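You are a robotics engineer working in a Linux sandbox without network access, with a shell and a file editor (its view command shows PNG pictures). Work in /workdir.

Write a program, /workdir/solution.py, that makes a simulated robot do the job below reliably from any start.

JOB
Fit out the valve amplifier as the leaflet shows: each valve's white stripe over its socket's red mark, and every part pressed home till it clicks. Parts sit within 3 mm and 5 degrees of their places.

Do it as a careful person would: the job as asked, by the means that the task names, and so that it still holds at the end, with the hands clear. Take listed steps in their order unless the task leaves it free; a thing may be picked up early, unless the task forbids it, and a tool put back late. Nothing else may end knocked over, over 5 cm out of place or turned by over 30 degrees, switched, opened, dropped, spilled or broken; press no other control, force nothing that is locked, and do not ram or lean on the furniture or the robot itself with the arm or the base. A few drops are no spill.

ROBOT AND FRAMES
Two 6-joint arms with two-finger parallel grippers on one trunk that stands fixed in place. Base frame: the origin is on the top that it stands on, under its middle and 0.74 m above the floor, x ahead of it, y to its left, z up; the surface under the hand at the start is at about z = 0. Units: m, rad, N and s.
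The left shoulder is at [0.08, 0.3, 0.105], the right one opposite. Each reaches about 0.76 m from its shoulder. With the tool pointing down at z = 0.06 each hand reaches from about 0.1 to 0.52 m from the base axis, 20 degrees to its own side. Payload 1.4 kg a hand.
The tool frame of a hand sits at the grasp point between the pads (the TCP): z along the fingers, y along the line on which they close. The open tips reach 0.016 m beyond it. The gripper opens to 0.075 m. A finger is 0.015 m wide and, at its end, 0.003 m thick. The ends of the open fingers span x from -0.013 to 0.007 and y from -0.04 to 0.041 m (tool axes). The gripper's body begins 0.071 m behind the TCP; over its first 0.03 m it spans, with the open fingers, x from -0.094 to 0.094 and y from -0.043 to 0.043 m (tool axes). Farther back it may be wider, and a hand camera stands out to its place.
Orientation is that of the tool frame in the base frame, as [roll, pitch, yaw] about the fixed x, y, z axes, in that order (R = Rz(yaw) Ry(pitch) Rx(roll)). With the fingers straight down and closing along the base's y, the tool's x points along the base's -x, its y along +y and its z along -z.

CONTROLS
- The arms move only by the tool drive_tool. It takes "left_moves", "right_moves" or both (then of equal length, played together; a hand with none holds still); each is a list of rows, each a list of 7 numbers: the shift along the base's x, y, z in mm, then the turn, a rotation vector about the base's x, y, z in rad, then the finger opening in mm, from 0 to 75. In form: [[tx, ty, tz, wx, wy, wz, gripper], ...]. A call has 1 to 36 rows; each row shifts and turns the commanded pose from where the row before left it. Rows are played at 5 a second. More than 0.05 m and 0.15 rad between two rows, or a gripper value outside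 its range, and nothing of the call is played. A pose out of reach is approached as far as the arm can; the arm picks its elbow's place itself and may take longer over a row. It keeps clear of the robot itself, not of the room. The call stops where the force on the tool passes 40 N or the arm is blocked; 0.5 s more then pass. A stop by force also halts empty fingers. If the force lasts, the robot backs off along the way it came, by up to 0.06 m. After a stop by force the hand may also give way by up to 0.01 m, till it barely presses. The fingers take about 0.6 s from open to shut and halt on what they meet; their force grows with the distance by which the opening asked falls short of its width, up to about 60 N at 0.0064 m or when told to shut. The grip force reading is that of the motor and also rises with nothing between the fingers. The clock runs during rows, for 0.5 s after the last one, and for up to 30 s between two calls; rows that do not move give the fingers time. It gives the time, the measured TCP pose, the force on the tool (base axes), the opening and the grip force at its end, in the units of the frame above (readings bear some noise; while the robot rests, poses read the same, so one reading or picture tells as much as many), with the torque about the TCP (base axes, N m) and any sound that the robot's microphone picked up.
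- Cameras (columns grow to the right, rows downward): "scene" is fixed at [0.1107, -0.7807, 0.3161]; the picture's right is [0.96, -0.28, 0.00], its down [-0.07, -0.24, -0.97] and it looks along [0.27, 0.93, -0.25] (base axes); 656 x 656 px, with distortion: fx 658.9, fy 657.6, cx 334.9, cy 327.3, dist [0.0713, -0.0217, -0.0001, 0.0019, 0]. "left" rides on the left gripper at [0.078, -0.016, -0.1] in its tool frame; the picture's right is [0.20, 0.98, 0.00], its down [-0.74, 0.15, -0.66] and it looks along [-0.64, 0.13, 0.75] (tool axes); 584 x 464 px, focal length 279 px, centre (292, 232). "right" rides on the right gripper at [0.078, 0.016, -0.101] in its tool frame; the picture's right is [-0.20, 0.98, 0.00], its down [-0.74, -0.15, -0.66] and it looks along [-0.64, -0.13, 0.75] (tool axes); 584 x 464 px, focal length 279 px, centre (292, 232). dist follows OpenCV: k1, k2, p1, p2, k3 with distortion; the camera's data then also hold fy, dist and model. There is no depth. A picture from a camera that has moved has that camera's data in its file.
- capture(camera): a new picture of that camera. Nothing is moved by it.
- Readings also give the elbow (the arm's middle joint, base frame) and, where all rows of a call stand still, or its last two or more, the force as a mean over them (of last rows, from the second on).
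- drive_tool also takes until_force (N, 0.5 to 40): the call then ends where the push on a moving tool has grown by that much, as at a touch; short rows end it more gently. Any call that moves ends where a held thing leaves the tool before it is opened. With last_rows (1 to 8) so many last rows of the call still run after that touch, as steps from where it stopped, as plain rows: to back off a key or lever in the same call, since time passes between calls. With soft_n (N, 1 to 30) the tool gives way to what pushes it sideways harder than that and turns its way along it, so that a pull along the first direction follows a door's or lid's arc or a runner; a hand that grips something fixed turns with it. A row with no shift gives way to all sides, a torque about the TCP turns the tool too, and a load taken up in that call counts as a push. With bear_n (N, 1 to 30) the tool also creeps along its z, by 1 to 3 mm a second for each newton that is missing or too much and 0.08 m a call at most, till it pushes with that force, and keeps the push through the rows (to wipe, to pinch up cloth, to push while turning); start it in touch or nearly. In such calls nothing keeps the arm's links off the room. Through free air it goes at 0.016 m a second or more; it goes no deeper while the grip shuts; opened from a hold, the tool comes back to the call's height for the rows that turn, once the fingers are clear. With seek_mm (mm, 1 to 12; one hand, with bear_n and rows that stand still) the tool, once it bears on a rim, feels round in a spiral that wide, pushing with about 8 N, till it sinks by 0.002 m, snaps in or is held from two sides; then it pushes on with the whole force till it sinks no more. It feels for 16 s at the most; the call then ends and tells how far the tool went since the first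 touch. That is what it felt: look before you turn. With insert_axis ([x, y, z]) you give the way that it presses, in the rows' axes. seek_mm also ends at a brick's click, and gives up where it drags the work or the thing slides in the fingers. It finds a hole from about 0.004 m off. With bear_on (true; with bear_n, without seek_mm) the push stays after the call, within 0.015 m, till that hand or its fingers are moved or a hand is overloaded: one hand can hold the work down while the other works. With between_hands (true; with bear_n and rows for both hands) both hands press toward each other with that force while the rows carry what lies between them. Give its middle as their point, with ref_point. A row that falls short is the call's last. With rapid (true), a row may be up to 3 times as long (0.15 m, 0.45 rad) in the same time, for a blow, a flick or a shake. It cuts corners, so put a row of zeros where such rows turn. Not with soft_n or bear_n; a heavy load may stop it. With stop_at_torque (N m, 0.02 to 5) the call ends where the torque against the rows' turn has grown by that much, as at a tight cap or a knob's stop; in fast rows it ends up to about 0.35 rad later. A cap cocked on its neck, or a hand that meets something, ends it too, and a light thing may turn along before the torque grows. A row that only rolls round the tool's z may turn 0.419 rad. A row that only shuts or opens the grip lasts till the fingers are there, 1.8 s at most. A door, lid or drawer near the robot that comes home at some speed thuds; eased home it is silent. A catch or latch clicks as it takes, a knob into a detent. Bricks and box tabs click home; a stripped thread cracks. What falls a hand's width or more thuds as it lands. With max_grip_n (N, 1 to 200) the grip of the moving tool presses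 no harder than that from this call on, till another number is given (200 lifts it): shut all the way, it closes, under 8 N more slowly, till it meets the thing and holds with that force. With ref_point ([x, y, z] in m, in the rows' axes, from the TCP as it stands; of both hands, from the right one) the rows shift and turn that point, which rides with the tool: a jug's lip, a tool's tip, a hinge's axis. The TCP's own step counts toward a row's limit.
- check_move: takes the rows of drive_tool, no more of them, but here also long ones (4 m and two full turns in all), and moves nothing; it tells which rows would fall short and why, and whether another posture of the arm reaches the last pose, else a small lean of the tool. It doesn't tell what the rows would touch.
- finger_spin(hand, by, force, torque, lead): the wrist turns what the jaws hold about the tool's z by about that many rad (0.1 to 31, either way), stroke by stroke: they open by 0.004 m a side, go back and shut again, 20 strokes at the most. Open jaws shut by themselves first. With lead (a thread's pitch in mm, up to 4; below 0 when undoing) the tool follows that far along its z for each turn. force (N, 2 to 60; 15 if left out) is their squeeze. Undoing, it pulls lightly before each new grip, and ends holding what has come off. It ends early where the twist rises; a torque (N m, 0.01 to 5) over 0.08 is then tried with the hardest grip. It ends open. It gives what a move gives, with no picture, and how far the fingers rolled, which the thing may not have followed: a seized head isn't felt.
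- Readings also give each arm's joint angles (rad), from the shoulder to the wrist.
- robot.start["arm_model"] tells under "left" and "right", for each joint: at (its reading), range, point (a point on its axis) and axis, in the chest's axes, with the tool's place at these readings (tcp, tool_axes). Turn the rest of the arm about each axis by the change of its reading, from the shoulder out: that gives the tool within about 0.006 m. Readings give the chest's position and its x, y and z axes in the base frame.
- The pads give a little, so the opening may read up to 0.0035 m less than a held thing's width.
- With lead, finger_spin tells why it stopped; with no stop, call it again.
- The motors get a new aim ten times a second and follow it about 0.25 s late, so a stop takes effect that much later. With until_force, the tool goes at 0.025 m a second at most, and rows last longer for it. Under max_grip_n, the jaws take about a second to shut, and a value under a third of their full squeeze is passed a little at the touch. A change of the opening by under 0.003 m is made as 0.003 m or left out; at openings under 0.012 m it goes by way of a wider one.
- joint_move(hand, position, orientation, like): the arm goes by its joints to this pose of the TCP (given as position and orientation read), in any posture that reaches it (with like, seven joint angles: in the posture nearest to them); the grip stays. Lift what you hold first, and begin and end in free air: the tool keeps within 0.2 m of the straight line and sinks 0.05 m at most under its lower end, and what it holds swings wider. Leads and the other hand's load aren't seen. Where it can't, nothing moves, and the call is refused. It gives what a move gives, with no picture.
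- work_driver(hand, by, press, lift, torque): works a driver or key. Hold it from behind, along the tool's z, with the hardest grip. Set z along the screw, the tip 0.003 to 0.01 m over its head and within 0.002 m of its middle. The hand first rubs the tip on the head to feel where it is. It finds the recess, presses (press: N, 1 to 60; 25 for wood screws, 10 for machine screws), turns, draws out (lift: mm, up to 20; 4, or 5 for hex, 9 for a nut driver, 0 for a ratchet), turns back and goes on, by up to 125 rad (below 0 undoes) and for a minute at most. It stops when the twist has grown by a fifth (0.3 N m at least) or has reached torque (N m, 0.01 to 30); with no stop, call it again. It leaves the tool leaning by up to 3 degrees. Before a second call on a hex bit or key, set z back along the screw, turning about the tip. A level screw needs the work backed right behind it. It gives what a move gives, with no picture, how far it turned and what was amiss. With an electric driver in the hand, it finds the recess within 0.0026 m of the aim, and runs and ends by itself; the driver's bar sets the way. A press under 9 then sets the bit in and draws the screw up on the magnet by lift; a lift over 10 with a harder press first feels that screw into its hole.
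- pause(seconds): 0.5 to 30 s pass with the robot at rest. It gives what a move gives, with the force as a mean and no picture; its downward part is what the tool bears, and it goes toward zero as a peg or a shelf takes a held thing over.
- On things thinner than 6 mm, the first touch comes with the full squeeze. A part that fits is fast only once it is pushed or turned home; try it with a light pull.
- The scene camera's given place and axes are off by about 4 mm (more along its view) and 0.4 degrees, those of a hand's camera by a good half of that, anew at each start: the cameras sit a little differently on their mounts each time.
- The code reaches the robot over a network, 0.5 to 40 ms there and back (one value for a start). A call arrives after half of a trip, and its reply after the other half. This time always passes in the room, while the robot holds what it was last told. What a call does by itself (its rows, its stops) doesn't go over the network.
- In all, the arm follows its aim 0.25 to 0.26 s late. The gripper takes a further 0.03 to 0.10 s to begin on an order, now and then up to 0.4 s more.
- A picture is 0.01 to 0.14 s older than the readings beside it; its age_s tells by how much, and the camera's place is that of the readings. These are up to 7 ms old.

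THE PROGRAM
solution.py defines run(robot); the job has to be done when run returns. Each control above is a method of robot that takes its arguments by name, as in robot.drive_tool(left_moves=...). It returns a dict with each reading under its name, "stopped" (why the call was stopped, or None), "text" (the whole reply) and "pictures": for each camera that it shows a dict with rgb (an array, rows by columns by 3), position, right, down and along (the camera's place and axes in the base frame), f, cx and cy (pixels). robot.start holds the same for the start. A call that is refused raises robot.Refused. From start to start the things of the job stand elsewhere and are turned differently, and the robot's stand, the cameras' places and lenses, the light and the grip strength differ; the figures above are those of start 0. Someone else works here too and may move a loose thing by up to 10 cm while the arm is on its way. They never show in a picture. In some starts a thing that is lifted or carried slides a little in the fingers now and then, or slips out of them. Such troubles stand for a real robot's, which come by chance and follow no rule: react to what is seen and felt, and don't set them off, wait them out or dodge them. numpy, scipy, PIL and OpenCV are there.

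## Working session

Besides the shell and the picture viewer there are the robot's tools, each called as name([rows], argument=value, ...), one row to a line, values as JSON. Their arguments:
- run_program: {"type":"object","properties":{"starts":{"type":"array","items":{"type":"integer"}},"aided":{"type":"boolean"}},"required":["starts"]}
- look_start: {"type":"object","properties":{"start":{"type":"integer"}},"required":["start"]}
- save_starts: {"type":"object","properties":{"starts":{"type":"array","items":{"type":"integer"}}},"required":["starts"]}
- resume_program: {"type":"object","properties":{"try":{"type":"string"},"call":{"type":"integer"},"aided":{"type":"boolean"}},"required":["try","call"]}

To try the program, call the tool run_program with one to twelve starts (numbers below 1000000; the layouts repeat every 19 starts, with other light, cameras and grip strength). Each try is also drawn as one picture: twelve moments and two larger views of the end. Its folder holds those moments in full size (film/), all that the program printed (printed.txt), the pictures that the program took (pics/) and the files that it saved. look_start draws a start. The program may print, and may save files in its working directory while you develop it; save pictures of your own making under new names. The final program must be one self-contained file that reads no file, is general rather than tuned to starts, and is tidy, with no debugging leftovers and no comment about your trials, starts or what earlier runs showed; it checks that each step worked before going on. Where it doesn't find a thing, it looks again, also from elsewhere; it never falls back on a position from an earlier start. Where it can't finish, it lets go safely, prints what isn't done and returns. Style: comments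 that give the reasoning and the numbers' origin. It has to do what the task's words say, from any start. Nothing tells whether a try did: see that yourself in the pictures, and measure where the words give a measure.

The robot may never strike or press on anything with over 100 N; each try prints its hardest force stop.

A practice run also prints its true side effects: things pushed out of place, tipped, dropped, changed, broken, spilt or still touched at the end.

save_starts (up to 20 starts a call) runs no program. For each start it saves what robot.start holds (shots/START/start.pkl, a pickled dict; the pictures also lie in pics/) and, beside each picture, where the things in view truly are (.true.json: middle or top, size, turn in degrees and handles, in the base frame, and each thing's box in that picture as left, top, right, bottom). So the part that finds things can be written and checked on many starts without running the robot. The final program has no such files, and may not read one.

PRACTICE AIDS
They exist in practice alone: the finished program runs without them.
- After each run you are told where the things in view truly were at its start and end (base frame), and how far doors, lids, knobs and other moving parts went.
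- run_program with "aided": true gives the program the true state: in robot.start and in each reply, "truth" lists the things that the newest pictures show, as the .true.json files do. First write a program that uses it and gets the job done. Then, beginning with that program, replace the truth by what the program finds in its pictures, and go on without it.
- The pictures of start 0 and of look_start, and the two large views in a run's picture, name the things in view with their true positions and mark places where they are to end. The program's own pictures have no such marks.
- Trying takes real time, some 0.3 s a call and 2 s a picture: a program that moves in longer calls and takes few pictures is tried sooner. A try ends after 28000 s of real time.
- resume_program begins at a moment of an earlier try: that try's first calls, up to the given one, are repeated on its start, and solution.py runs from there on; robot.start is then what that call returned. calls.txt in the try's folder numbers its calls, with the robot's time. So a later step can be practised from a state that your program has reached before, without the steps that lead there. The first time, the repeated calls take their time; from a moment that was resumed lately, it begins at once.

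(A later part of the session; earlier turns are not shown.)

```bash
cd /workdir && cat src/d_things.py src/e_belief.py src/f_chain.py
```

```text
# ---------------------------------------------------------------- the things
# Sizes are in millimetres, measured by fitting these outlines to hand-camera pictures from many
# sides. A thing's origin is the middle of its foot; a valve's is the underside of its base.
# Its solids are what a hand keeps clear of, its screens what hides other things from a camera,
# and its cores what hides its own edges. A loose part stands at the height "stands": on a ring on
# a tray, or else on a tray (4 mm) or the table. Its outline scores up to "chance" on other things.

def level(z):
    return np.array([0.0, 0.0, z])


class Amplifier:
    """Its x runs from the balance to the volume shaft; the red marks face its -y."""

    name = "amplifier"
    DECK, SOCKET_TOP, TRANSFORMER_TOP = 46.0, 62.0, 94.0
    SOCKET_Y, SHAFT_X, SHAFT_Y, SHAFT_TOP = -4.0, 36.0, -56.0, 61.0
    # x, radius, thin holes (x, y), thick holes (x, y), the mark's middle and half length
    SOCKETS = [(-68.0, 20.9, (5.4, -5.54), (6.19, 6.06), -17.4, 2.5),
               (0.0, 15.86, (4.59, -4.7), (5.26, 5.16), -13.3, 1.5),
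               (68.0, 20.9, (5.4, -5.54), (6.19, 6.06), -17.4, 2.5)]

    def __init__(self):
        deck = self.DECK
        self.solids = [box(0, 0, 114, 82, 1, deck - 1), cylinder(0, 60, 13.3, deck, 87.2)]
        self.solids += [cylinder(x, self.SOCKET_Y, radius - 0.6, deck, self.SOCKET_TOP)
                        for x, radius, *_ in self.SOCKETS]
        self.solids += [box(side * 55, 60.2, 31.7, 18.9, deck, self.TRANSFORMER_TOP) for side in (-1, 1)]
        self.screens = self.cores = self.solids

    def draw(self, out):
        deck, top, eye, y = self.DECK, self.SOCKET_TOP, out.eye, self.SOCKET_Y
        for x, radius, thin, thick, mark, half in self.SOCKETS:
            out.ring(np.array([x, y, top]), radius - 0.42, LIGHT, half="far")
            out.ring(np.array([x, y, deck]), radius, LIGHT, half="near")
            out.flanks((x, y), [(deck, radius), (top - 1, radius)], LIGHT)
            for side in (-1, 1):
                out.ring(np.array([x + side * thin[0], y + thin[1], top]), 1.43, DARK, 0.6)
                out.ring(np.array([x + side * thick[0], y + thick[1], top]), 1.93, DARK, 0.6)
                out.line([x + side * 1.16, y + mark - half, top], [x + side * 1.16, y + mark + half, top],
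                         [side, 0, 0], DARK, pitch=1.5)
        for side in (-1, 1):
            # The wooden cheeks, the shafts, and those top edges of a transformer that face away.
            out.line([side * 103.16, -80, 45.37], [side * 103.16, 80, 45.37], [-side, 0, 0], RED)
            if side * eye[0] < 114.39:
                out.line([side * 114.39, -80, 45.37], [side * 114.39, 80, 45.37], [side, 0, 0], RED)
            out.ring(np.array([side * self.SHAFT_X, self.SHAFT_Y, self.SHAFT_TOP]), 2.13, ANY, 0.5)
            z = self.TRANSFORMER_TOP
            for edge, way in ((41.3, -1), (79.1, 1)):
                if way * (eye[1] - edge) < 0:
                    out.line([side * 27, edge, z], [side * 83, edge, z], [0, way, 0], DARK)
            for edge, way in ((23.3, -1), (86.8, 1)):
                if way * (side * eye[0] - edge) < 0:
                    out.line([side * edge, 46, z], [side * edge, 75, z], [side * way, 0, 0], DARK)
        out.line([-100, -82.89, deck], [100, -82.89, deck], [0, -1, 0], DARK)
        if eye[1] < 82.27:
            out.line([-100, 82.27, deck], [100, 82.27, deck], [0, 1, 0], DARK)
        # The blue capacitor and the two printed words.
        out.ring(np.array([0, 60, 87.2]), 13.57, BLUE, half="far")
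        out.ring(np.array([0, 60, deck]), 13.57, BLUE, half="near")
        out.flanks((0, 60), [(deck, 13.57), (87.2, 13.57)], BLUE)
        for left, right in ((-80.36, -54.0), (58.15, 83.79)):
            out.line([left, -68.0, deck], [right, -68.0, deck], [0, -1, 0], LIGHT)
            out.line([left, -63.6, deck], [right, -63.6, deck], [0, 1, 0], LIGHT)
            out.line([left, -67, deck], [left, -64.6, deck], [-1, 0, 0], LIGHT)
            out.line([right, -67, deck], [right, -64.6, deck], [1, 0, 0], LIGHT)


class Valve:
    """The white stripe is on the base's -y side."""

    PINS, stands, chance = 14.0, 19.0, 0.2

    def __init__(self, name, colour, radius, base, discs, disc_radius, glass, dome):
        self.name, self.colour, self.radius, self.base = name, colour, radius, base
        self.discs, self.disc_radius, self.glass, self.dome = discs, disc_radius, glass, dome
        self.height = dome[-1][0]
        self.widest = max(radius, max(r for _, r in glass))
        self.solids = [cylinder(0, 0, self.widest, 0, self.height), cylinder(0, 0, 10, -self.PINS, 0)]
        self.cores = [cylinder(0, 0, radius - 1, 0, base - 1), cylinder(0, 0, 6, *discs),
                      cylinder(0, 0, dome[0][1] - 2, dome[0][0] + 1, dome[0][0] + 4)]
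        self.cores += [cylinder(0, 0, disc_radius - 0.5, z - 2, z - 0.2) for z in discs]
        self.screens = self.cores

    def draw(self, out):
        radius, base = self.radius, self.base
        out.flanks((0, 0), [(0.5, radius), (base - 0.5, radius)], self.colour)
        out.ring(level(0), radius - 0.25, self.colour, half="near")
        out.ring(level(base), radius + 0.2, self.colour, half="far")
        for z in self.discs:
            out.ring(level(z), self.disc_radius, LIGHT, half="near")
        out.ring(level(self.dome[0][0]), self.dome[0][1], ANY, half="near")
        out.flanks((0, 0), self.dome)
        out.flanks((0, 0), self.glass, DARK, 0.5)
        if -out.eye[1] > radius + 0.3 * abs(out.eye[0]):
            y = -radius - 0.4
            for side in (-1, 1):
                out.line([side * 1.69, y, 1.5], [side * 1.69, y, base - 0.6], [side, 0, 0], LIGHT, pitch=1.5)


class Guard:
    """A brass cage. Its three rings are drawn; the thin rods between them are not."""

    name, height, widest, stands, chance = "guard", 116.0, 24.7, 3.0, 0.2
    RINGS = [(0, 11.3, 24.7, 21.2), (56.1, 59.7, 24.7, 21.2), (100.5, 116, 24.4, 21.1)]
    solids, cores = [cylinder(0, 0, widest, 0, height)], []
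    screens = [cylinder(0, 0, outer, low, high) for low, high, outer, _ in RINGS]

    def draw(self, out):
        for low, high, outer, inner in self.RINGS:
            out.flanks((0, 0), [(low, outer), (high, outer)], YELLOW)
            if out.eye[2] > high:
                out.ring(level(high), outer, YELLOW, half="far")
                out.ring(level(low), outer, YELLOW, half="near")
                out.bore(low, high, inner, -YELLOW)
        out.ring(level(self.height), 21.1, ANY, 0.5, half="far")
        out.ring(level(self.height), 24.4, ANY, 0.5, half="near")


class Drum:
    """A plain upright cylinder: the can, which has a hole in its top, or a knob."""

    stands, chance = 2.0, 0.3

    def __init__(self, name, radius, height, colour=ANY, hole=0.0):
        self.name, self.widest, self.height, self.colour, self.hole = name, radius, height, colour, hole
        self.solids = self.screens = [cylinder(0, 0, radius, 0, height)]
        self.cores = [cylinder(0, 0, radius - 0.7, 0, height - 0.2)]

    def draw(self, out):
        radius, top = self.widest, level(self.height)
        out.ring(top, radius, self.colour, half="far")
        out.ring(top, radius, ANY, half="near")
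        out.flanks((0, 0), [(1, radius), (self.height, radius)], self.colour)
        out.ring(level(0), radius, self.colour, 0.5, half="near")
        if self.hole:
            out.ring(top, self.hole, DARK)


class Tray:
    """An open box with round corners and a rounded underside, filled up to the height heap."""

    WALL, FOOT = 5.0, 3.5

    def __init__(self, name, half, height, corner, colour, filling, heap=0.0):
        self.name, self.half, self.height, self.corner = name, np.array(half), height, corner
        self.colour, self.filling = colour, filling
        x, y, wall = *half, self.WALL / 2
        self.solids = [box(side * (x - wall), 0, wall, y, 0, height) for side in (-1, 1)]
        self.solids += [box(0, side * (y - wall), x, wall, 0, height) for side in (-1, 1)]
        self.screens = self.cores = [box(0, 0, x - 25, y - 20, 0, heap)] * (heap > 0)
        self.solids += self.cores

    def sides(self):
        """For each side, counter-clockwise: the way it faces, and the two ends of its straight part."""
        ways = np.array([[1, 0], [0, 1], [-1, 0], [0, -1]])
        straight = self.half - self.corner
        return [(way, [way * self.half + end * way[::-1] * straight for end in (-1, 1)]) for way in ways]

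    def draw(self, out):
        for way, (a, b) in self.sides():
            z = self.FOOT if way @ (out.eye[:2] - a) > 0 else self.height
            out.line([*a, z], [*b, z], [*way, 0], self.colour, pitch=5.0)


class OpenFingers:
    """The silhouette of the two fingers at their widest, in tool axes, as their own camera has it."""

    # z, how far the outer edge stands out from the pad, x of the pad's far edge
    EDGES = [(13, 2.25, -9.05), (7, 3.32, -14.56), (0, 4.56, -20.08), (-12, 6.65, -27.93), (-28, 13.21, -38.68)]

    def draw(self, out):
        for side in (-1, 1):
            pad = side * 37.5
            for (z0, out0, x0), (z1, out1, x1) in zip(self.EDGES, self.EDGES[1:]):
                out.line([7.13, pad + side * out0, z0], [7.13, pad + side * out1, z1], [0, side, 0], DARK, pitch=1.5)
                out.line([x0, pad + side * 0.22, z0], [x1, pad + side * 0.22, z1], [-1, 0, 0], DARK, pitch=1.5)
            out.line([-4, pad, 16.49], [5, pad, 16.49], [0, 0, 1], DARK, pitch=1.0)


AMPLIFIER = Amplifier()
LARGE_VALVE = Valve("large valve", DARK, 15.64, 21.05, (32.8, 70.42), 11.79,
                    [(23, 14.28), (45, 16.98), (57, 18.21), (66, 17.78), (76, 13.5), (86.16, 12.4)],
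                    [(86.16, 12.11), (89, 9.74), (92, 3.2), (93, 0.1)])
SMALL_VALVE = Valve("small valve", RED, 13.55, 16.03, (28.69, 49.23), 10.3,
                    [(18, 12.5), (54, 12.5), (59.31, 11.7)],
                    [(59.31, 11.43), (61, 8.5), (63, 4.5), (64, 0.1)])
GUARD = Guard()
CAN = Drum("shield can", 18.05, 86.0, hole=6.54)
BRASS_KNOB = Drum("brass knob", 11.6, 20.0, BRASS)
SILVER_KNOB = Drum("silver knob", 15.5, 20.0)
STAND = Drum("stand", 20.1, 15.0, hole=10.5)
TRAY = Tray("tray", (70.0, 150.0), 12.5, 10.0, YELLOW, YELLOW)
BASKET = Tray("washing basket", (150.0, 116.0), 72.0, 25.0, LIGHT, TEAL, heap=112.0)
# The parts that are easiest to tell come first, so that they can't be taken for the others.
PARTS = GUARD, LARGE_VALVE, SMALL_VALVE, CAN, BRASS_KNOB, SILVER_KNOB


# ---------------------------------------------------------------- what is believed
# One Kalman filter holds the errors of both arms and the poses of all things, so that every
# picture also calibrates the arm that took it.

class Unknown:
    """A pose, or six angles, that the belief estimates; a step of it has six numbers."""

    def __init__(self, value, first):
        self.value, self.span = value, slice(first, first + 6)

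    def after(self, step):
        return self.value @ nudge(step) if self.value.ndim == 2 else self.value + step


class Belief:
    def __init__(self):
        self.unknowns, self.spread = [], np.zeros((0, 0))

    def add(self, value, spread):
        unknown = Unknown(value, len(self.spread))
        self.unknowns.append(unknown)
        self.spread = np.pad(self.spread, (0, 6))
        self.reset(unknown, value, spread)
        return unknown

    def reset(self, unknown, value, spread):
        self.fade(unknown, 0.0, spread)
        unknown.value = value

    def fade(self, unknown, keep, spread):
        """Keeps only a share of what is known of the unknown; spread is that of knowing nothing."""
        keep = keep * np.ones(6)
        self.spread[unknown.span] *= keep[:, None]
        self.spread[:, unknown.span] *= keep
        self.loosen(unknown, (1 - np.outer(keep, keep)) * spread)

    def loosen(self, unknown, spread):
        self.spread[unknown.span, unknown.span] += spread

    def slopes(self, measure, unknowns):
        """How a nudge of the pose measure() grows with the steps of all unknowns."""
        middle, out = measure(), np.zeros((6, len(self.spread)))
        for unknown in unknowns:
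            kept = unknown.value
            for i, step in enumerate(1e-5 * np.eye(6)):
                unknown.value = unknown.after(step)
                out[:, unknown.span.start + i] = step_between(middle, measure()) / 1e-5
                unknown.value = kept
        return out

    def spread_in(self, measure, unknowns):
        slopes = self.slopes(measure, unknowns)
        return slopes @ self.spread @ slopes.T

    def learn(self, measure, unknowns, fit, noise):
        """Takes in a fit of the pose measure(); noise is the error that its edges have in common."""
        soften = np.linalg.inv(np.eye(6) + fit.information @ noise)
        information, drive = soften @ fit.information, soften @ fit.drive
        before = [unknown.value for unknown in self.unknowns]
        step = np.zeros(len(self.spread))
        for _ in range(2):
            slopes = self.slopes(measure, unknowns)
            gain = self.spread @ slopes.T @ np.linalg.inv(np.eye(6) + information @ slopes @ self.spread @ slopes.T)
            step = gain @ (drive + information @ (step_between(measure(), fit.place) + slopes @ step))
            for unknown, value in zip(self.unknowns, before):
                unknown.value = value
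                unknown.value = unknown.after(step[unknown.span])
        self.spread = self.spread - gain @ information @ slopes @ self.spread
        self.spread = (self.spread + self.spread.T) / 2


def plausibility(fit, expected, spread):
    """The log likelihood of a fit, but for a constant, if its pose is expected with this spread."""
    pull = fit.drive + fit.information @ step_between(expected, fit.place)
    widen = np.eye(6) + spread @ fit.information
    return (pull @ np.linalg.solve(widen, spread @ pull) - np.linalg.slogdet(widen)[1]) / 2


class Thing:
    """One thing of the job. Its pose is kept relative to what bears it: a hand, the amplifier, or
    (with no bearer) the table."""

    def __init__(self, belief, kind, place, spread):
        self.kind, self.bearer, self.own = kind, None, belief.add(place, spread)
        self.home = place

    def place(self):
        return self.own.value if self.bearer is None else self.bearer.place() @ self.own.value

    def unknowns(self):
        return [self.own] + (self.bearer.unknowns() if self.bearer else [])

    def solids(self):
        place = self.place()
        return [solid.moved(place) for solid in self.kind.solids]


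# ---------------------------------------------------------------- an arm's joints

class Chain:
    """Kinematics from the robot's arm model. All methods take stacks of joint angles or poses."""

    def __init__(self, start, side):
        model = start["arm_model"][side]
        chest = pose(start["chest position"], np.array(start["chest axes"]).T)
        self.real = [i for i, axis in enumerate(model["axis"]) if any(axis)]
        self.rest, self.range = (np.array(model[key])[self.real] for key in ("at", "range"))
        self.points = apply(chest, np.array(model["point"])[self.real])
        self.axes = unit(np.array(model["axis"])[self.real] @ chest[:3, :3].T)
        self.rest_tool = chest @ pose(model["tcp"], Rotation.from_matrix(np.array(model["tool_axes"]).T).as_matrix())
        self.cross = np.cross(np.eye(3), self.axes[:, None])

    def links(self, joints):
        """How each link has moved since the rest posture."""
        angle = (joints - self.rest)[..., None, None]
        out = np.zeros(joints.shape + (4, 4))
        out[..., :3, :3] = np.eye(3) + np.sin(angle) * self.cross + (1 - np.cos(angle)) * (self.cross @ self.cross)
        out[..., :3, 3] = self.points - (out[..., :3, :3] @ self.points[..., None])[..., 0]
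        out[..., 3, 3] = 1
        for i in range(1, 6):
            out[..., i, :, :] = out[..., i - 1, :, :] @ out[..., i, :, :]
        return out

    def tool(self, joints):
        return self.links(joints)[..., 5, :, :] @ self.rest_tool

    def pivots(self, links):
        return (links[..., :3, :3] @ self.points[..., None])[..., 0] + links[..., :3, 3]

    def slopes(self, links):
        """For each joint, how the TCP shifts and turns with it."""
        axes = (links[..., :3, :3] @ self.axes[..., None])[..., 0]
        tcp = (links[..., 5:, :, :] @ self.rest_tool)[..., :3, 3]
        return np.concatenate([np.cross(axes, tcp - self.pivots(links)), axes], -1)

    def slack(self, joints):
        """The least angle that is left to a joint's end. The robot can't steer the tool where the
        arm is straight or the wrist comes over the first joint, so the ways left to these
        count as angles too, at a lever of 0.2 m."""
        links = self.links(joints)
        foot, shoulder, elbow, wrist, _, palm = np.moveaxis(self.pivots(links), -2, 0)
        reserve = length(elbow - shoulder) + length(wrist - elbow) - length(wrist - shoulder)
        ahead = ((palm - foot)[..., :2] * unit((shoulder - foot)[..., :2])).sum(-1) - 0.06
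        ends = np.minimum(joints - self.range[:, 0], self.range[:, 1] - joints).min(-1)
        return np.minimum(ends, np.minimum(reserve, ahead) / 0.2)

    def solve(self, goals, seeds=None):
        """Joint angles for the tool poses, and whether each was met. The elbow stays up."""
        goals = np.reshape(goals, (-1, 4, 4))
        joints = np.tile(self.rest, (len(goals), 1))
        if seeds is None:
            out = goals[:, :2, 3] - self.points[0, :2]
            rest = self.rest_tool[:2, 3] - self.points[0, :2]
            joints[:, 0] += self.axes[0, 2] * wrap(np.arctan2(out[:, 1], out[:, 0]) - math.atan2(rest[1], rest[0]))
        else:
            joints[:] = seeds
        busy = np.arange(len(goals))
        for _ in range(25):
            links = self.links(joints[busy])
            tool = links[:, 5] @ self.rest_tool
            # A turn counts as the way that it makes at a lever of 0.2 m.
            miss = np.c_[goals[busy, :3, 3] - tool[:, :3, 3],
                         0.2 * turn_vector(goals[busy, :3, :3] @ tool[:, :3, :3].transpose(0, 2, 1))]
            slopes = self.slopes(links) * [1, 1, 1, 0.2, 0.2, 0.2]
            damped = slopes @ slopes.transpose(0, 2, 1) + 1e-5 * np.eye(6)
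            step = np.linalg.solve(damped, slopes @ miss[..., None])[..., 0]
            step /= np.maximum(1, np.abs(step).max(1) / 0.5)[:, None]
            joints[busy] = np.clip(joints[busy] + step, self.range[:, 0] - 0.2, self.range[:, 1] + 0.2)
            busy = busy[length(miss) > 0.02 * MM]
            if not len(busy):
                break
        met = np.ones(len(goals), bool)
        met[busy] = False
        return joints, met


def tool_turn(heading, tilt):
    """The tool's axes when it leans by tilt from straight down toward heading, jaws level.

    With a tilt above zero the hand's camera is on the low side.
    """
    angles = np.stack(np.broadcast_arrays(-np.asarray(tilt), heading), -1)
    return Rotation.from_euler("yz", angles).as_matrix() @ np.diag([-1.0, 1.0, -1.0])


def poses(positions, turns):
    positions = np.asarray(positions)
    out = np.zeros(np.broadcast_shapes(positions.shape[:-1], turns.shape[:-2]) + (4, 4))
    out[..., :3, :3], out[..., :3, 3], out[..., 3, 3] = turns, positions, 1
    return out
```

```bash
cd /workdir && cat src/g_arm.py src/h_cell.py
```

```text
# ---------------------------------------------------------------- an arm

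class Trouble(Exception):
    """A step did not work out; the text says what was seen or felt."""


class NoWay(Trouble):
    """No way to a pose was found, and nothing has moved."""


# How far the arm's foot, the joints' readings and the camera's mount are off at the outset, and
# what is left over when these are known. That rest changes with the posture.
FOOT_SHIFT, FOOT_TURN = np.array([7.0, 7.0, 2.5]), np.array([0.5, 0.8, 0.4])
OFFSET_SPREAD = np.diag((np.array([0.6, 0.6, 1.0, 2.0, 1.7, 3.2]) * DEG) ** 2)
LENS_SPREAD = spread_of(2.2, 0.3)
WOBBLE_SPREAD = spread_of(0.8, 0.22)
# Half the backlash of each joint. Those that gravity loads always rest on one side of theirs.
BACKLASH = np.array([0.16, 0.02, 0.04, 0.02, 0.05, 0.12]) * DEG
WIDE_OPEN = 75 * MM
# Enough for a firm push on a part; a valve's glass bears it.
GRIP_FORCE = 45.0
# N m a radian that a joint pushes with when it trails its aim, from pushes against a fixed thing.
STIFFNESS = np.array([80.0, 80.0, 80.0, 10.5, 10.5, 10.5])


class Arm:
    """Joint angles are true ones, as far as they are known, except read and aim: the motors' own."""

    def __init__(self, cell, side):
        self.cell, self.side, self.sign = cell, side, 1 if side == "left" else -1
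        self.chain = Chain(cell.state, side)
        self.base = self.chain.points[0] * [1, 1, 0]
        self.refused = np.zeros((0, 6))
        self.take_readings()
        self.blank = Picture(cell.state["pictures"][side])
        mount = inverse(self.chain.tool(self.read)) @ self.blank.read
        mask_own_hand(self.blank, mount, 0.0)
        self.foot = cell.belief.add(np.eye(4), spread_of(FOOT_SHIFT, FOOT_TURN, self.base))
        self.offsets = cell.belief.add(np.zeros(6), OFFSET_SPREAD)
        self.backlash = cell.belief.add(np.zeros(6), np.diag(BACKLASH ** 2))
        self.wobble = cell.belief.add(np.eye(4), WOBBLE_SPREAD)
        self.lens = cell.belief.add(mount, LENS_SPREAD)
        self.palm = palm_balls(mount[:3, 3])
        self.aim, self.lag = self.read, np.zeros(6)
        self.order, self.load, self.calibrations = WIDE_OPEN, None, 0
        # High up on its own side, out of the other's way.
        self.parking = pose(self.base + [0.2, 0.1 * self.sign, 0.27], tool_turn(25 * DEG * self.sign, 30 * DEG))
        self.parked = self.solve(self.parking)[0]

    def reading(self, name):
        return np.array(self.cell.state[f"{self.side}_{name}"])

    def take_readings(self):
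        """The tool's pose is given more finely than the joints, so these are worked out from it."""
        tool = pose(self.reading("position"), Rotation.from_euler("xyz", self.reading("orientation")).as_matrix())
        self.read = self.chain.solve(tool, self.reading("joint angles")[self.chain.real])[0][0]

    def opening(self):
        return float(self.reading("gripper_width"))

    def joints(self):
        return self.read + self.offsets.value + self.backlash.value

    def tool(self, joints):
        return self.foot.value @ self.chain.tool(joints) @ self.wobble.value

    def place(self):
        return self.tool(self.joints())

    def camera(self):
        return self.place() @ self.lens.value

    def unknowns(self):
        return [self.foot, self.offsets, self.backlash, self.wobble]

    def solve(self, goals, seeds=None):
        """Joint angles for true tool poses, and the angle left to a joint's end (-1: not met)."""
        joints, met = self.chain.solve(inverse(self.foot.value) @ goals @ inverse(self.wobble.value), seeds)
        return joints, np.where(met, self.chain.slack(joints - self.offsets.value), -1.0)

    def balls(self, joints, opening):
        """Centres and radii of balls that fill the arm: fingers first, then palm, then links."""
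        links = self.foot.value @ self.chain.links(joints)
        tool = links[..., 5, :, :] @ self.chain.rest_tool
        hand = np.vstack([finger_balls(opening), self.palm])
        centres = [hand[:, :3] @ np.swapaxes(tool[..., :3, :3], -1, -2) + tool[..., None, :3, 3]]
        at = self.chain.pivots(links)
        axis = links[..., 4, :3, :3] @ self.chain.axes[4]
        # The wrist's two motors, the forearm, and the outer part of the upper arm.
        wrist = [at[..., 4, :] + 0.035 * axis, at[..., 4, :], (at[..., 3, :] + at[..., 4, :]) / 2]
        bones = [at[..., a, :] + share * (at[..., b, :] - at[..., a, :])
                 for a, b in ((3, 2), (2, 1)) for share in np.linspace(0, 0.85, 6)]
        centres.append(np.stack(wrist + bones, -2))
        return np.concatenate(centres, -2), np.r_[hand[:, 3], np.full(len(wrist), 0.036), np.full(len(bones), 0.045)]

    def shape(self):
        return Balls(*self.balls(self.joints(), self.opening()))

    def rows(self, aims):
        """The steps of the tool from each of these postures to the next."""
        tools = self.chain.tool(aims)
        turns = [turn_vector(b[:3, :3] @ a[:3, :3].T) for a, b in zip(tools, tools[1:])]
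        return np.c_[np.diff(tools[:, :3, 3], axis=0), np.reshape(turns, (-1, 3))]

    def play(self, aims, rest=1, pace=40 * MM, **options):
        """Aims the motors at these postures, one to a row, with more between them where the tool
        would step farther than pace. Returns why the arm stopped, if it did."""
        before, aims = self.read, np.array([self.aim, *aims])
        counts = [1 + int(max(length(row[:3]), 0.3 * length(row[3:])) / pace) for row in self.rows(aims)]
        aims = np.vstack([aims[0]] + [np.linspace(a, b, count + 1)[1:] for a, b, count in zip(aims, aims[1:], counts)])
        rows = [[*map(float, np.r_[row[:3] / MM, row[3:]]), self.order / MM]
                for row in [*self.rows(aims), *np.zeros((rest, 6))]]
        for first in range(0, len(rows), 36):
            state = self.cell.drive(**{f"{self.side}_moves": rows[first:first + 36]}, **options)
            stop, short = state["stopped"], re.search(r"\(row (\d+): ([^;]*); short by ([\d.]+) m", state["text"])
            self.aim = self.read if stop else aims[-1]
            if short and not stop:
                # The motors keep the aim that they got to, partway through that row.
                row, stop = first + int(short[1]), short[2]
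                way = row - min(1.0, float(short[3]) / MM / max(length(rows[row - 1][:3]), 1.0))
                self.aim = np.array([np.interp(way, np.arange(len(aims)), angles) for angles in aims.T])
                self.refused = np.vstack([self.refused, self.aim])
            if stop:
                break
        self.forget(self.read - before)
        if self.load and ("left the tool" in str(stop) or self.opening() < 8 * MM):
            lost = self.unload()
            self.fingers(min(WIDE_OPEN, (2 * lost.kind.widest + 12) * MM))
            raise Trouble(f"the {lost.kind.name} has left the hand")
        return stop

    def unload(self):
        """The part in the hand is from now on taken to stand upright where the hand had it."""
        thing, place = self.load, self.load.place()
        self.load, thing.bearer = None, None
        spread = spread_of(1.5, np.array([0.2, 0.2, 2]))
        self.cell.belief.reset(thing.own, upright(*place[:3, 3], yaw_of(place)), spread)
        return thing

    def move(self, aims):
        """Plays a move through free air."""
        stop = self.play(aims)
        if stop:
            raise Trouble(f"the {self.side} arm stopped: {stop}")
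        # Friction leaves the joints a little off by chance; a load keeps them off. Averaging tells which.
        self.lag = self.lag + 0.3 * (self.aim - self.read - self.lag)

    def grips(self, kind):
        """The pads give up to 3.5 mm, and a valve's glass is 2 mm slimmer than its widest part.
        Anything wider means that something else is between them as well."""
        return -6 * MM < self.opening() - 2 * kind.widest * MM < 1.5 * MM

    def forget(self, move):
        """What the pictures told of the passing errors holds the less, the more the joints move."""
        keep = 0.97 * math.exp(-length(move))
        self.cell.belief.fade(self.wobble, keep, WOBBLE_SPREAD)
        self.wobble.value = nudge(keep * step_between(np.eye(4), self.wobble.value))
        self.cell.belief.fade(self.backlash, 0.8 * np.exp(-np.abs(move) / BACKLASH), np.diag(BACKLASH ** 2) / 2)
        self.backlash.value = np.clip(self.backlash.value - move, -BACKLASH, BACKLASH)

    def aims_for(self, goals):
        joints, slack = self.solve(np.asarray(goals), self.joints())
        if slack.min() < 0:
            raise Trouble(f"the {self.side} arm does not reach")
        return joints - self.offsets.value + self.lag

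    def follow(self, corners, gap):
        """Goes by the joints through these postures, slowly at the two ends and where the gap is small."""
        corners = np.array([self.aim + self.offsets.value - self.lag, *corners])
        path = np.vstack([np.linspace(a, b, 2 + int(np.abs(b - a).max() / 0.02)) for a, b in zip(corners, corners[1:])])
        tools = self.chain.tool(path)
        turns = length(turn_vector(tools[1:, :3, :3] @ tools[:-1, :3, :3].transpose(0, 2, 1)))
        steps = np.maximum(length(np.diff(tools[:, :3, 3], axis=0)), 0.3 * turns) + 1e-9
        rows = np.r_[0, np.cumsum(steps / np.clip(1.5 * gap(path[1:]), 10 * MM, 35 * MM))]
        speeds = np.r_[0.4, 0.8, np.ones(int(rows[-1])), 0.8, 0.4]
        marks = rows[-1] * np.cumsum(speeds) / speeds.sum()
        self.move(np.array([np.interp(marks, rows, angles) for angles in path.T]).T - self.offsets.value + self.lag)

    def go(self, goal, pace=12 * MM):
        """Goes straight to a true pose of the tool."""
        here = self.place()
        step = step_between(here, goal)
        count = max(1, math.ceil(max(length(step[:3]), 0.3 * length(step[3:])) / pace))
        self.move(self.aims_for([here @ nudge(step * (i + 1) / count) for i in range(count)]))

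    def rise(self, height):
        """Goes straight up by this much, or as far as the joints allow."""
        goals = np.array([raised(self.place(), lift) for lift in np.linspace(0, height, 12)])
        self.go(goals[np.argmin(np.r_[self.solve(goals[1:], self.joints())[1] > 0.01, False])])

    def settle(self, goal, point, within):
        """Goes to a pose till a point of the tool's frame is within that distance of it sideways.

        Each move ends about 0.7 mm off by chance, so a few tries do more than fine corrections.
        Returns whether the hand is free: one that is held up stays over 3 mm off, and soon bears
        more than the 7 N that friction accounts for.
        """
        lag = self.lag
        for _ in range(5):
            self.go(goal)
            miss = apply(self.place(), point) - apply(goal, point)
            if length(miss) > 3 * MM and self.reading("wrist_force")[2] > 7:
                self.lag = lag
                return False
            if length(miss[:2]) < within and abs(miss[2]) < 2 * within:
                return True
        return length(miss) < 4 * MM

    def lead(self, joints, force):
        """How far the aims have to lead for the TCP to push straight down with this force.

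        The wrist is far softer than the shoulder. A push that is simply aimed lower tips the hand
        and shoves it outward.
        """
        return -force * self.chain.slopes(self.chain.links(joints))[..., 2] / STIFFNESS

    def push(self, start, force, rows):
        """Pushes straight down with this force, below the motors' tool pose start."""
        sunk = self.chain.tool(self.read)[2, 3] - start[2, 3]
        joints = self.chain.solve(raised(start, sunk), self.read)[0][0]
        return self.play(np.linspace(self.aim, joints + self.lag + self.lead(joints, force), rows + 1)[1:], 2, 20 * MM)

    def ease_off(self, start):
        """Takes the strain out of the arm, so that it does not spring when the fingers open."""
        self.push(start, 0.0, 7)
        self.play(np.linspace(self.aim, self.read, 3)[1:])

    def fingers(self, opening):
        self.order = opening
        self.play([], rest=2, max_grip_n=GRIP_FORCE)


# ---------------------------------------------------------------- the work cell

def fit_noise(place):
    """The error that all edges of one fit have in common, from what the outlines leave out.

    An outline that is a little too wide or too narrow shifts the thing along the line of sight.
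    """
    sight = np.r_[inverse(place)[:3, 3], 0, 0, 0]
    return spread_of(np.array([0.2, 0.2, 0.3]), 0.15) + 0.006 ** 2 * np.outer(sight, sight)


class Shot(Picture):
    """A picture from a hand. Its camera's pose gets better as the arm's errors become known."""

    def __init__(self, cell, arm):
        super().__init__(cell.capture(arm))
        self.arm, self.angles, self.backlash = arm, arm.read, arm.backlash.value
        self.neighbour = cell.other(arm).shape()
        mask_own_hand(self, arm.lens.value, arm.opening())
        if arm.load and isinstance(arm.load.kind, Drum):
            # A knob stands out in front of the fingers, whose mask would cover most of it.
            kind = arm.load.kind
            rims = [[(kind.widest + 2) * math.cos(a), (kind.widest + 2) * math.sin(a), z]
                    for a in np.arange(0, 360, 15) * DEG for z in (-2, kind.height + 2)]
            pixels = self.pixels(apply(inverse(arm.lens.value) @ arm.load.own.value, MM * np.array(rims)))
            cv2.fillConvexPoly(self.open, cv2.convexHull(np.rint(pixels).astype(np.int32)), 1)

    def fresh(self):
        return length(self.arm.read - self.angles) < 0.002

    def camera(self):
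        arm = self.arm
        if self.fresh():
            return arm.place() @ arm.lens.value
        return arm.foot.value @ arm.chain.tool(self.angles + self.backlash + arm.offsets.value) @ arm.lens.value


class Cell:
    def __init__(self, robot):
        self.robot, self.state, self.clicks = robot, robot.start, 0
        self.belief, self.things, self.amplifier = Belief(), [], None
        self.arms = [Arm(self, "left"), Arm(self, "right")]

    def hear(self, reply):
        self.clicks += any(word in str(reply.get("heard")) for word in ("snap", "click"))
        return reply

    def drive(self, **order):
        try:
            self.state = self.hear(self.robot.drive_tool(**order))
        except self.robot.Refused as refusal:
            raise Trouble(f"the robot has refused a move ({refusal})") from refusal
        for arm in self.arms:
            arm.take_readings()
        return self.state

    def capture(self, arm):
        return self.hear(self.robot.capture(camera=arm.side))["pictures"][arm.side]

    def other(self, arm):
        return self.arms[1 - self.arms.index(arm)]

    def add(self, kind, place, spread):
        self.things.append(Thing(self.belief, kind, place, spread))
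        return self.things[-1]

    def loose(self):
        """The parts that stand on the table or a tray."""
        return [thing for thing in self.things if not thing.bearer and thing.kind in PARTS]

    def fitted(self):
        return [thing for thing in self.things if thing.bearer is self.amplifier]

    def find_fingers(self, arm):
        """Measures the camera's place on the hand from the open fingers in its picture."""
        def table(eye):
            out = Outline(eye)
            OpenFingers().draw(out)
            return out.table()

        def seen():
            return inverse(arm.lens.value)
        fit = search_outline(Picture(self.capture(arm)), table, seen(), self.belief.spread_in(seen, [arm.lens]))
        if fit.holds(SURE):
            self.belief.learn(seen, [arm.lens], fit, spread_of(0.4, 0.5))
        return fit.holds(SURE)

    def outline(self, kind, place, neighbour, thing=None):
        """Gives the table of the edges of a kind, or a thing, at a place, as far as the other
        things and the neighbouring arm leave them in view."""
        back = inverse(place)
        screens = kind.cores + [neighbour.moved(back)]
        for other in self.things:
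            if other is not thing:
                relative = other.own.value if thing and other.bearer is thing else back @ other.place()
                screens += [screen.moved(relative) for screen in other.kind.screens]

        def table(eye):
            out = Outline(eye)
            kind.draw(out)
            return out.table(screens)
        return table

    def measure(self, picture, thing, jump=None, least=PLAIN, start=None):
        """Fits a thing near where it is expected, and learns from it if enough of it shows.

        jump is the covariance of a sudden move, such as a slide in the fingers. It is allowed for
        only where the picture speaks for one. start is a pose in the camera's frame to fit from,
        if there is a better one than that expected.
        """
        arm = picture.arm
        unknowns = list(dict.fromkeys(arm.unknowns() + [arm.lens] + thing.unknowns()))

        def seen():
            return inverse(picture.camera()) @ thing.place()
        outline = self.outline(thing.kind, thing.place(), picture.neighbour, thing)
        noise = fit_noise(seen())
        if not picture.fresh():
            noise = noise + spread_of(1.0, 0.3, inverse(seen())[:3, 3])
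        spread = self.belief.spread_in(seen, unknowns) + noise
        reach = 2 * spread + spread_of(1.0, 0.5)
        fit = search_outline(picture, outline, *((seen(), reach) if start is None else (start, spread_of(3, 1))))
        if jump is not None:
            # A part in the fingers may have slid down by more than one search reaches.
            drops = np.arange(-7, min(36, thing.kind.height), 7) if thing is arm.load else [0]
            fits = [search_outline(picture, outline, seen() @ pose(-drop * MM * UP), reach + jump) for drop in drops]
            far = max(fits, key=lambda fit: fit.share)
            if far.share > max(fit.share + 0.07, 0.45):
                fit = far
            step = step_between(seen(), fit.place)
            if fit.holds(least) and plausibility(fit, seen(), spread + jump) > plausibility(fit, seen(), spread) + 6:
                self.belief.loosen(thing.own, jump + np.outer(step, step))
        fit.good = fit.holds(least)
        if fit.good:
            self.belief.learn(seen, unknowns, fit, noise)
        return fit
```

```bash
cd /workdir && cat src/i_plan.py src/j_grasp.py src/j_views.py
```

```text
# ---------------------------------------------------------------- free ways

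def solid_balls(solid):
    """Balls that stand for a carried cylinder: along its axis, and small ones round its two rims."""
    radius, small = solid.half[0], 3 * MM
    ring = (radius - small) * np.array([[math.cos(a), math.sin(a)] for a in np.arange(8) * 45 * DEG])
    rows = [[x, y, z, small] for x, y in ring for z in (small, solid.height - small)]
    rows += [[0, 0, z, radius] for z in np.arange(radius, solid.height - radius, radius / 2)]
    rows = np.array(rows)
    return np.c_[apply(solid.place, rows[:, :3]), rows[:, 3]]


class Room:
    """What an arm has to keep clear of, as things stand now."""

    # Clutter that is not part of the job goes unseen. Away from the places where it works, the
    # hand therefore keeps above the height of the job's own things, and higher still at the back
    # of the table, where the leaflet stands. Only the fingers go lower than the rim of a tray.
    CLUTTER, BACK, RIM = 0.15, 0.5, 0.014
    # The robot's post and, below, its arms' feet and shoulders are as wide as check_move takes them to be.
    POST = [cylinder(0, 0, 64, 0, 100), Solid(pose([-0.012, 0, 0.08], turn_by([0, -20 * DEG, 0])), 0.044, 0.6)]

    def __init__(self, cell, arm, opening=None, besides=(), work=(), carrying=True, postures=None):
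        self.arm, self.opening = arm, arm.opening() if opening is None else opening
        other = cell.other(arm)
        self.body = self.POST + [Solid(pose(each.base), [0.041, 0.108], 0.062) for each in cell.arms]
        self.solids = [solid for thing in cell.things if thing is not arm.load and thing not in besides
                       for solid in thing.solids()]
        self.work = np.reshape(work, (-1, 3))
        centres, radii = other.balls(np.array([other.joints()] if postures is None else postures), other.opening())
        big = radii > 10 * MM
        self.neighbour = centres[:, big].reshape(-1, 3), np.tile(radii[big], len(centres))
        self.load = np.zeros((0, 4))
        if arm.load and carrying:
            self.load = np.vstack([solid_balls(solid.moved(arm.load.own.value)) for solid in arm.load.kind.solids])

    def balls(self, joints):
        """Those of the load and then of the arm, whose last twelve fill the forearm and upper arm."""
        centres, radii = self.arm.balls(joints, self.opening)
        tool = self.arm.tool(joints)
        load = self.load[:, :3] @ np.swapaxes(tool[:, :3, :3], 1, 2) + tool[:, None, :3, 3]
        return np.concatenate([load, centres], 1), np.r_[self.load[:, 3], radii]

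    @staticmethod
    def distances(solids, centres):
        out = np.ones(centres.shape[:-1])
        for solid in solids:
            near = length(centres - solid.middle()) < solid.size() + 0.09
            out[near] = np.minimum(out[near], solid.distance(centres[near]))
        return out

    def own_gap(self, joints):
        """The clearance to the robot's own body, which it judges by its motors' readings."""
        arm, read = self.arm, joints - self.arm.offsets.value
        centres, radii = self.balls(read)
        centres = apply(inverse(arm.foot.value), centres)
        hand, shoulder = centres[:, :-12], arm.chain.pivots(arm.chain.links(read))[:, 1:2]
        gaps = np.min([self.distances(self.body, hand), length(hand - shoulder) - 0.052,
                       length(hand[:, :, None] - centres[:, None, -6:]).min(2) - 0.037], 0) - radii[:-12]
        links = self.distances(self.POST, centres[:, -12:]) - radii[-12:]
        # Where the robot has once refused to go on, the arm keeps 0.15 rad away.
        refused = 0.1 * (length(read[:, None] - arm.refused) - 0.15)
        return np.concatenate([gaps, links, refused], 1).min(1)

    def gap(self, joints):
        """The least clearance in each posture."""
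        if len(joints) > 60:
            return np.concatenate([self.gap(some) for some in np.array_split(joints, 1 + len(joints) // 50)])
        centres, radii = self.balls(joints)
        outer, big = centres[:, :-6], radii > 10 * MM
        # The fingertips have to come close to the table for a knob, so for them it counts as lower.
        gaps = centres[..., 2] + np.where(big, -self.RIM, 14 * MM)
        away = length(outer[..., None, :2] - self.work[:, :2]).min(-1, initial=1.0)
        gaps[:, :-6] -= np.clip(away - 0.15, 0, self.CLUTTER + 1.4 * np.maximum(outer[..., 0] - self.BACK, 0))
        gaps = np.minimum(gaps, self.distances(self.solids, centres)) - radii
        apart = length(centres[:, big, None] - self.neighbour[0]) - radii[big, None] - self.neighbour[1]
        # The robot itself refuses to bring its arms nearer to each other than about 30 mm.
        return np.min([gaps.min(1), self.own_gap(joints), apart.min((1, 2)) - 0.03], 0)

    def route(self, start, goal, margin):
        """Postures that lead from start to goal, or None.

        Two trees of free ways grow at random from the two ends till they meet; then that way is
        pulled taut. The margin is kept everywhere but near an end that is tighter than that.
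        """
        chain, offsets = self.arm.chain, self.arm.offsets.value
        ends, random = np.array([start, goal]), np.random.default_rng(len(self.arm.refused))
        tight, slack = self.gap(ends) - 1 * MM, min(0.08, *chain.slack(ends - offsets) - 0.02)

        def free(path):
            needed = np.minimum((tight + 0.03 * length(path[:, None] - ends)).min(1), margin)
            return (self.gap(path) >= needed) & (chain.slack(path - offsets) > slack)

        def line(a, b):
            return np.linspace(a, b, 2 + int(np.abs(b - a).max() / 0.04))[1:]
        trees = [start[None]], [goal[None]]
        for turn in range(1500):
            mine, other = trees[turn % 2], trees[1 - turn % 2]
            way = mine[random.integers(len(mine))]
            if turn:
                onward = line(way[-1], way[-1] + random.uniform(0.05, 0.4) * random.normal(size=6))
                onward = onward[:np.argmin(np.r_[chain.tool(onward)[:, 2, 3] < 0.36, False])]
                if len(onward) < 2 or not free(onward[:2]).all():
                    continue
                way = np.vstack([way, onward[:np.argmin(np.r_[free(onward), False])]])
                mine.append(way)
            nearest = min(other, key=lambda way_there: length(way_there[-1] - way[-1]))
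            bridge = line(way[-1], nearest[-1])
            if free(bridge[::5]).all() and free(bridge).all():
                path = np.vstack([way, bridge[:-1], nearest[::-1]])[::-1 if turn % 2 else 1]
                break
        else:
            return None
        for _ in range(80 * bool(turn)):
            # Some of the joints go straight between two points of the way, if they can.
            i, k = np.sort(random.choice(len(path), 2, replace=False))
            taut = np.where(random.random(6) < 0.6, np.linspace(path[i], path[k], k + 1 - i), path[i:k + 1])
            if free(taut[::5]).all() and free(taut).all():
                path[i:k + 1] = taut
        return path[1:]


def travel(cell, arm, goal, margin=15 * MM):
    """Takes the tool to a pose. Out of a tight spot, and into one, it goes slowly and plumb."""
    room = Room(cell, arm, max(arm.order, arm.opening()), work=[arm.place()[:3, 3], goal[:3, 3]])
    lifts = np.arange(0, 0.17, 0.02)
    ladders = []
    for end, seed in ((arm.place(), arm.joints()), (goal, None)):
        joints, slack = arm.solve(np.array([raised(end, lift) for lift in lifts]), seed)
        count = np.argmax(np.r_[slack[0] > 0 or seed is not None, slack[1:] > 0.04, False] == 0)
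        if not count:
            raise NoWay(f"the {arm.side} arm does not reach")
        gaps = room.gap(joints[:count])
        ladders.append((joints[:count], int(np.argmax(np.minimum(gaps, margin + 8 * MM) - 0.01 * lifts[:count]))))
    (start, up), (end, down) = ladders
    route = room.route(start[up], end[down], margin)
    if route is None:
        raise NoWay(f"the {arm.side} arm has no free way")
    if up:
        arm.go(raised(arm.place(), lifts[up]))
    arm.follow(route, room.gap)
    if down:
        arm.go(goal)


def park(cell, arm):
    if length(arm.place()[:3, 3] - arm.parking[:3, 3]) > 30 * MM:
        travel(cell, arm, arm.parking)


# ---------------------------------------------------------------- how to hold a part

class Step:
    """One part of the leaflet: its seat on the amplifier and how it gets there (millimetres).

    grip is the TCP's height on the part; mouth is how far above its seat the part meets its
    guide, and clear how far above its seat it is free of everything. tilt is the hand's lean, in
    degrees, at which its camera has the part's foot in view.
    """

    def __init__(self, name, kind, seat, grip, mouth, clear, tilt):
        self.name, self.kind, self.seat = name, kind, upright(*np.array(seat) * MM)
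        self.grip, self.mouth, self.clear, self.tilt = grip * MM, mouth * MM, clear * MM, tilt * DEG
        self.keyed = isinstance(kind, Valve)
        # Under 12 N a valve sinks 7 mm into its holes and the others 12 mm or more; on a rim, 2 mm.
        self.sunk = (4.5 if self.keyed else 8) * MM
        # How far it may slide down in the fingers and still be held by its straight flanks.
        self.leeway = min(12.0, kind.height / 5) * MM
        # The fingers need more play round a tall part, whose top is less sure than a knob's.
        self.opening = min(WIDE_OPEN, (2 * kind.widest + min(22, 10 + kind.height / 5)) * MM)
        self.release = (2 * kind.widest + 9) * MM
        # How far the hand has to rise for its fingertips to be well above the part.
        self.exit = (kind.height + 24 - grip) * MM
        # How much higher up it may be held where there is no other way, as right beside a rim.
        self.spare = 5 * MM
        self.done, self.grasp, self.failed = False, None, []

    def over_seat(self, cell, thing):
        return length((cell.amplifier.place() @ self.seat - thing.place())[:2, 3]) < 20 * MM


def leaflet():
    """The steps in their order. A valve is held by the widest part of its glass, the others about
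    as low as their neighbours leave room for, so that one that slides stays between the pads."""
    amp = AMPLIFIER
    y, top, deck = amp.SOCKET_Y, amp.SOCKET_TOP, amp.DECK
    return [Step("first large valve", LARGE_VALVE, (-68, y, top), 55, 14, 14, 30),
            Step("second large valve", LARGE_VALVE, (68, y, top), 55, 14, 14, 30),
            Step("small valve", SMALL_VALVE, (0, y, top), 47, 14, 14, 30),
            Step("shield can", CAN, (0, y, deck), 63, 16, 80, 30),
            Step("first guard", GUARD, (-68, y, deck), 87, 16, 109, 35),
            Step("second guard", GUARD, (68, y, deck), 87, 16, 109, 35),
            Step("balance knob", BRASS_KNOB, (-amp.SHAFT_X, amp.SHAFT_Y, deck + 3), 20, 12, 12, 15),
            Step("volume knob", SILVER_KNOB, (amp.SHAFT_X, amp.SHAFT_Y, deck + 3), 20, 12, 12, 15)]


# The grasps that are weighed: every tilt with every heading, the latter counted from a yaw.
TILTS, HEADINGS = np.meshgrid(np.arange(-20, 81, 5) * DEG, np.arange(0, 360, 10) * DEG, indexing="ij")
# The hardest push that is planned for: push fits need up to 30 N, and the robot stops at 40 N.
FIRM = 33.0


def hold_costs(cell, arm, tools, rise, step, besides, push=0.0):
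    """How awkward it is to hold a part with the tool at each of these poses, to open the fingers
    and to rise from there. Infinite where a joint would come to its end or the hand would touch.
    """
    costs, opening = np.zeros(len(tools)), step.release if push else step.opening
    room = Room(cell, arm, opening, besides, tools[0, :3, 3], carrying=False, postures=cell.other(arm).parked)
    for lift, room.opening in ((0, opening), (0, 2 * step.kind.widest * MM), (rise, opening), (rise / 2, opening)):
        left = np.flatnonzero(np.isfinite(costs))
        joints, slack = arm.solve(raised(tools[left], lift))
        if push and not lift:
            # The robot holds the aims of a push to its limits, though the arm never gets there.
            aims = joints + arm.lead(joints, push)
            spare = np.minimum(arm.chain.slack(aims - arm.offsets.value), 10 * room.own_gap(aims))
            slack = np.minimum(slack, 0.05 + spare)
        gap = np.zeros(len(left))
        gap[slack > 0.06] = room.gap(joints[slack > 0.06])
        cost = np.clip(1 - slack / 0.3, 0, 1) ** 2 + 3 * np.clip(1 - gap / (18 * MM), 0, 1) ** 2
        costs[left] = np.where(gap > 2 * MM, np.maximum(costs[left], cost), np.inf)
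    return costs


def grasp_costs(cell, arm, foot, grip, *more):
    """The same for each grasp of a thing that stands at foot."""
    tools = poses(foot[:3, 3] + grip * UP, tool_turn(HEADINGS.ravel() + yaw_of(foot), TILTS.ravel()))
    return hold_costs(cell, arm, tools, *more).reshape(TILTS.shape)


def hover_height(cell, foot, step):
    """How far a hand has to rise from holding a part at foot to be above all loose parts."""
    top = max(thing.place()[2, 3] + thing.kind.height * MM for thing in cell.loose())
    return top + 32 * MM - foot[2, 3] - step.grip


def pick_costs(cell, arm, thing, step, foot):
    costs = grasp_costs(cell, arm, foot, step.grip, hover_height(cell, foot, step), step, [thing])
    # After a failure, another tilt gives another view and stiffness, and another heading may take
    # the fingers past something unseen, such as the rim of a tray.
    for grasp in step.failed:
        costs = costs + np.exp(-((TILTS - grasp.tilt) / (10 * DEG)) ** 2) * (grasp.arm is arm)
        costs = costs + 2 * np.cos(HEADINGS - grasp.heading) ** 4 * (not step.keyed)
    return costs


def seat_costs(cell, arm, thing, step):
    seat = cell.amplifier.place() @ step.seat
    costs = grasp_costs(cell, arm, seat, step.grip, max(step.clear + 25 * MM, step.exit), step, [thing], FIRM)
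    # The camera is on the side that the hand comes from, and should have a valve's stripe in view.
    return costs + ((TILTS - step.tilt) / (45 * DEG)) ** 2 + 0.3 * step.keyed * (np.sin(HEADINGS) < 0.5)


class Grasp:
    """The best way for an arm to take a part from one place to another, given their costs.

    The headings count from the yaw of the part and of the other place. A valve keeps its heading.
    """

    def __init__(self, arm, picks, puts, keyed):
        costs = picks + (puts if keyed else puts.min(1, keepdims=True))
        row, column = np.unravel_index(np.argmin(costs), costs.shape)
        self.arm, self.cost, self.tilt, self.heading = arm, costs[row, column], TILTS[row, 0], HEADINGS[0, column]
        self.put_heading = self.heading if keyed else HEADINGS[0, np.argmin(puts[row])]


def twists(arm, picks, seats, step):
    """The ways to turn a valve on its stand before it is taken: cost in all, angle, grasp."""
    for stroke in range(-17, 19):
        sweep = np.max([np.roll(picks, -k * np.sign(stroke), 1) for k in range(abs(stroke) + 1)], 0)
        grasp = Grasp(arm, sweep, ((TILTS - step.tilt) / (45 * DEG)) ** 2, True)
        yield grasp.cost / 2 + (np.roll(picks, -stroke, 1) + seats).min(), stroke * HEADINGS[0, 1], grasp


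# ---------------------------------------------------------------- where to look from

def bearing(arm, point):
    return math.atan2(point[1] - arm.base[1], point[0] - arm.base[0])


def view_poses(arm, target, distances):
    """Tool poses from which the target shows in the part of the picture that the hand leaves free."""
    heading, tilt, distance, aside = (grid.ravel() for grid in np.meshgrid(
        bearing(arm, target) + np.arange(-90, 91, 15) * DEG, np.arange(-10, 45, 13) * DEG, distances, [-0.55, 0, 0.55]))
    sight = unit(np.c_[aside, np.full(len(aside), -0.35), np.ones(len(aside))])
    turns = tool_turn(heading, tilt)
    return poses(target - (turns @ apply(arm.lens.value, distance[:, None] * sight)[..., None])[..., 0], turns)


def in_view(arm, tool, outline, place):
    """The rows of a thing's outline that the arm's camera would show with the tool at that pose."""
    seen = inverse(tool @ arm.lens.value) @ place
    table = outline(inverse(seen)[:3, 3])
    return table[arm.blank.shows(arm.blank.pixels(apply(seen, table[:, :3])))]


def side_views(cell, arm, thing, place, postures):
    """Poses from which an arm can watch the other, in these postures, bring a thing to place.

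    The best come first: near views of much of the thing's foot and of the amplifier, across the
    line of sight of the camera on the working hand.
    """
    worker, amplifier, target = cell.other(arm), cell.amplifier, place[:3, 3]
    tools = view_poses(arm, target, [0.27, 0.32, 0.38])
    joints, slack = arm.solve(tools)
    free = np.flatnonzero(slack > 0.1)
    free = free[Room(cell, arm, 0.0, work=[target], postures=postures).gap(joints[free]) > 16 * MM]
    hand = Balls(*worker.balls(postures[-1], worker.opening()))
    outlines = cell.outline(thing.kind, place, hand, thing), cell.outline(AMPLIFIER, amplifier.place(), hand, amplifier)
    first_eye = apply(inverse(place), (worker.tool(postures[-1]) @ worker.lens.value)[:3, 3])

    def worth(tool):
        eye = apply(inverse(place), (tool @ arm.lens.value)[:3, 3])
        rows = in_view(arm, tool, outlines[0], place)
        foot = rows[:, 9] @ np.exp(-rows[:, 2] / (40 * MM)) + 0.1
        ground = in_view(arm, tool, outlines[1], amplifier.place())[:, 9].sum() + 0.1
        across = 1.3 - (unit(eye[:2]) @ unit(first_eye[:2])) ** 2
        stripe = isinstance(thing.kind, Valve) and unit(eye[:2])[1] < -0.5
        return across * (1 + stripe) / (1 / foot + 3 / ground) / length(eye)
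    return sorted(tools[np.random.default_rng(0).permutation(free)[:70]], key=worth, reverse=True)
```

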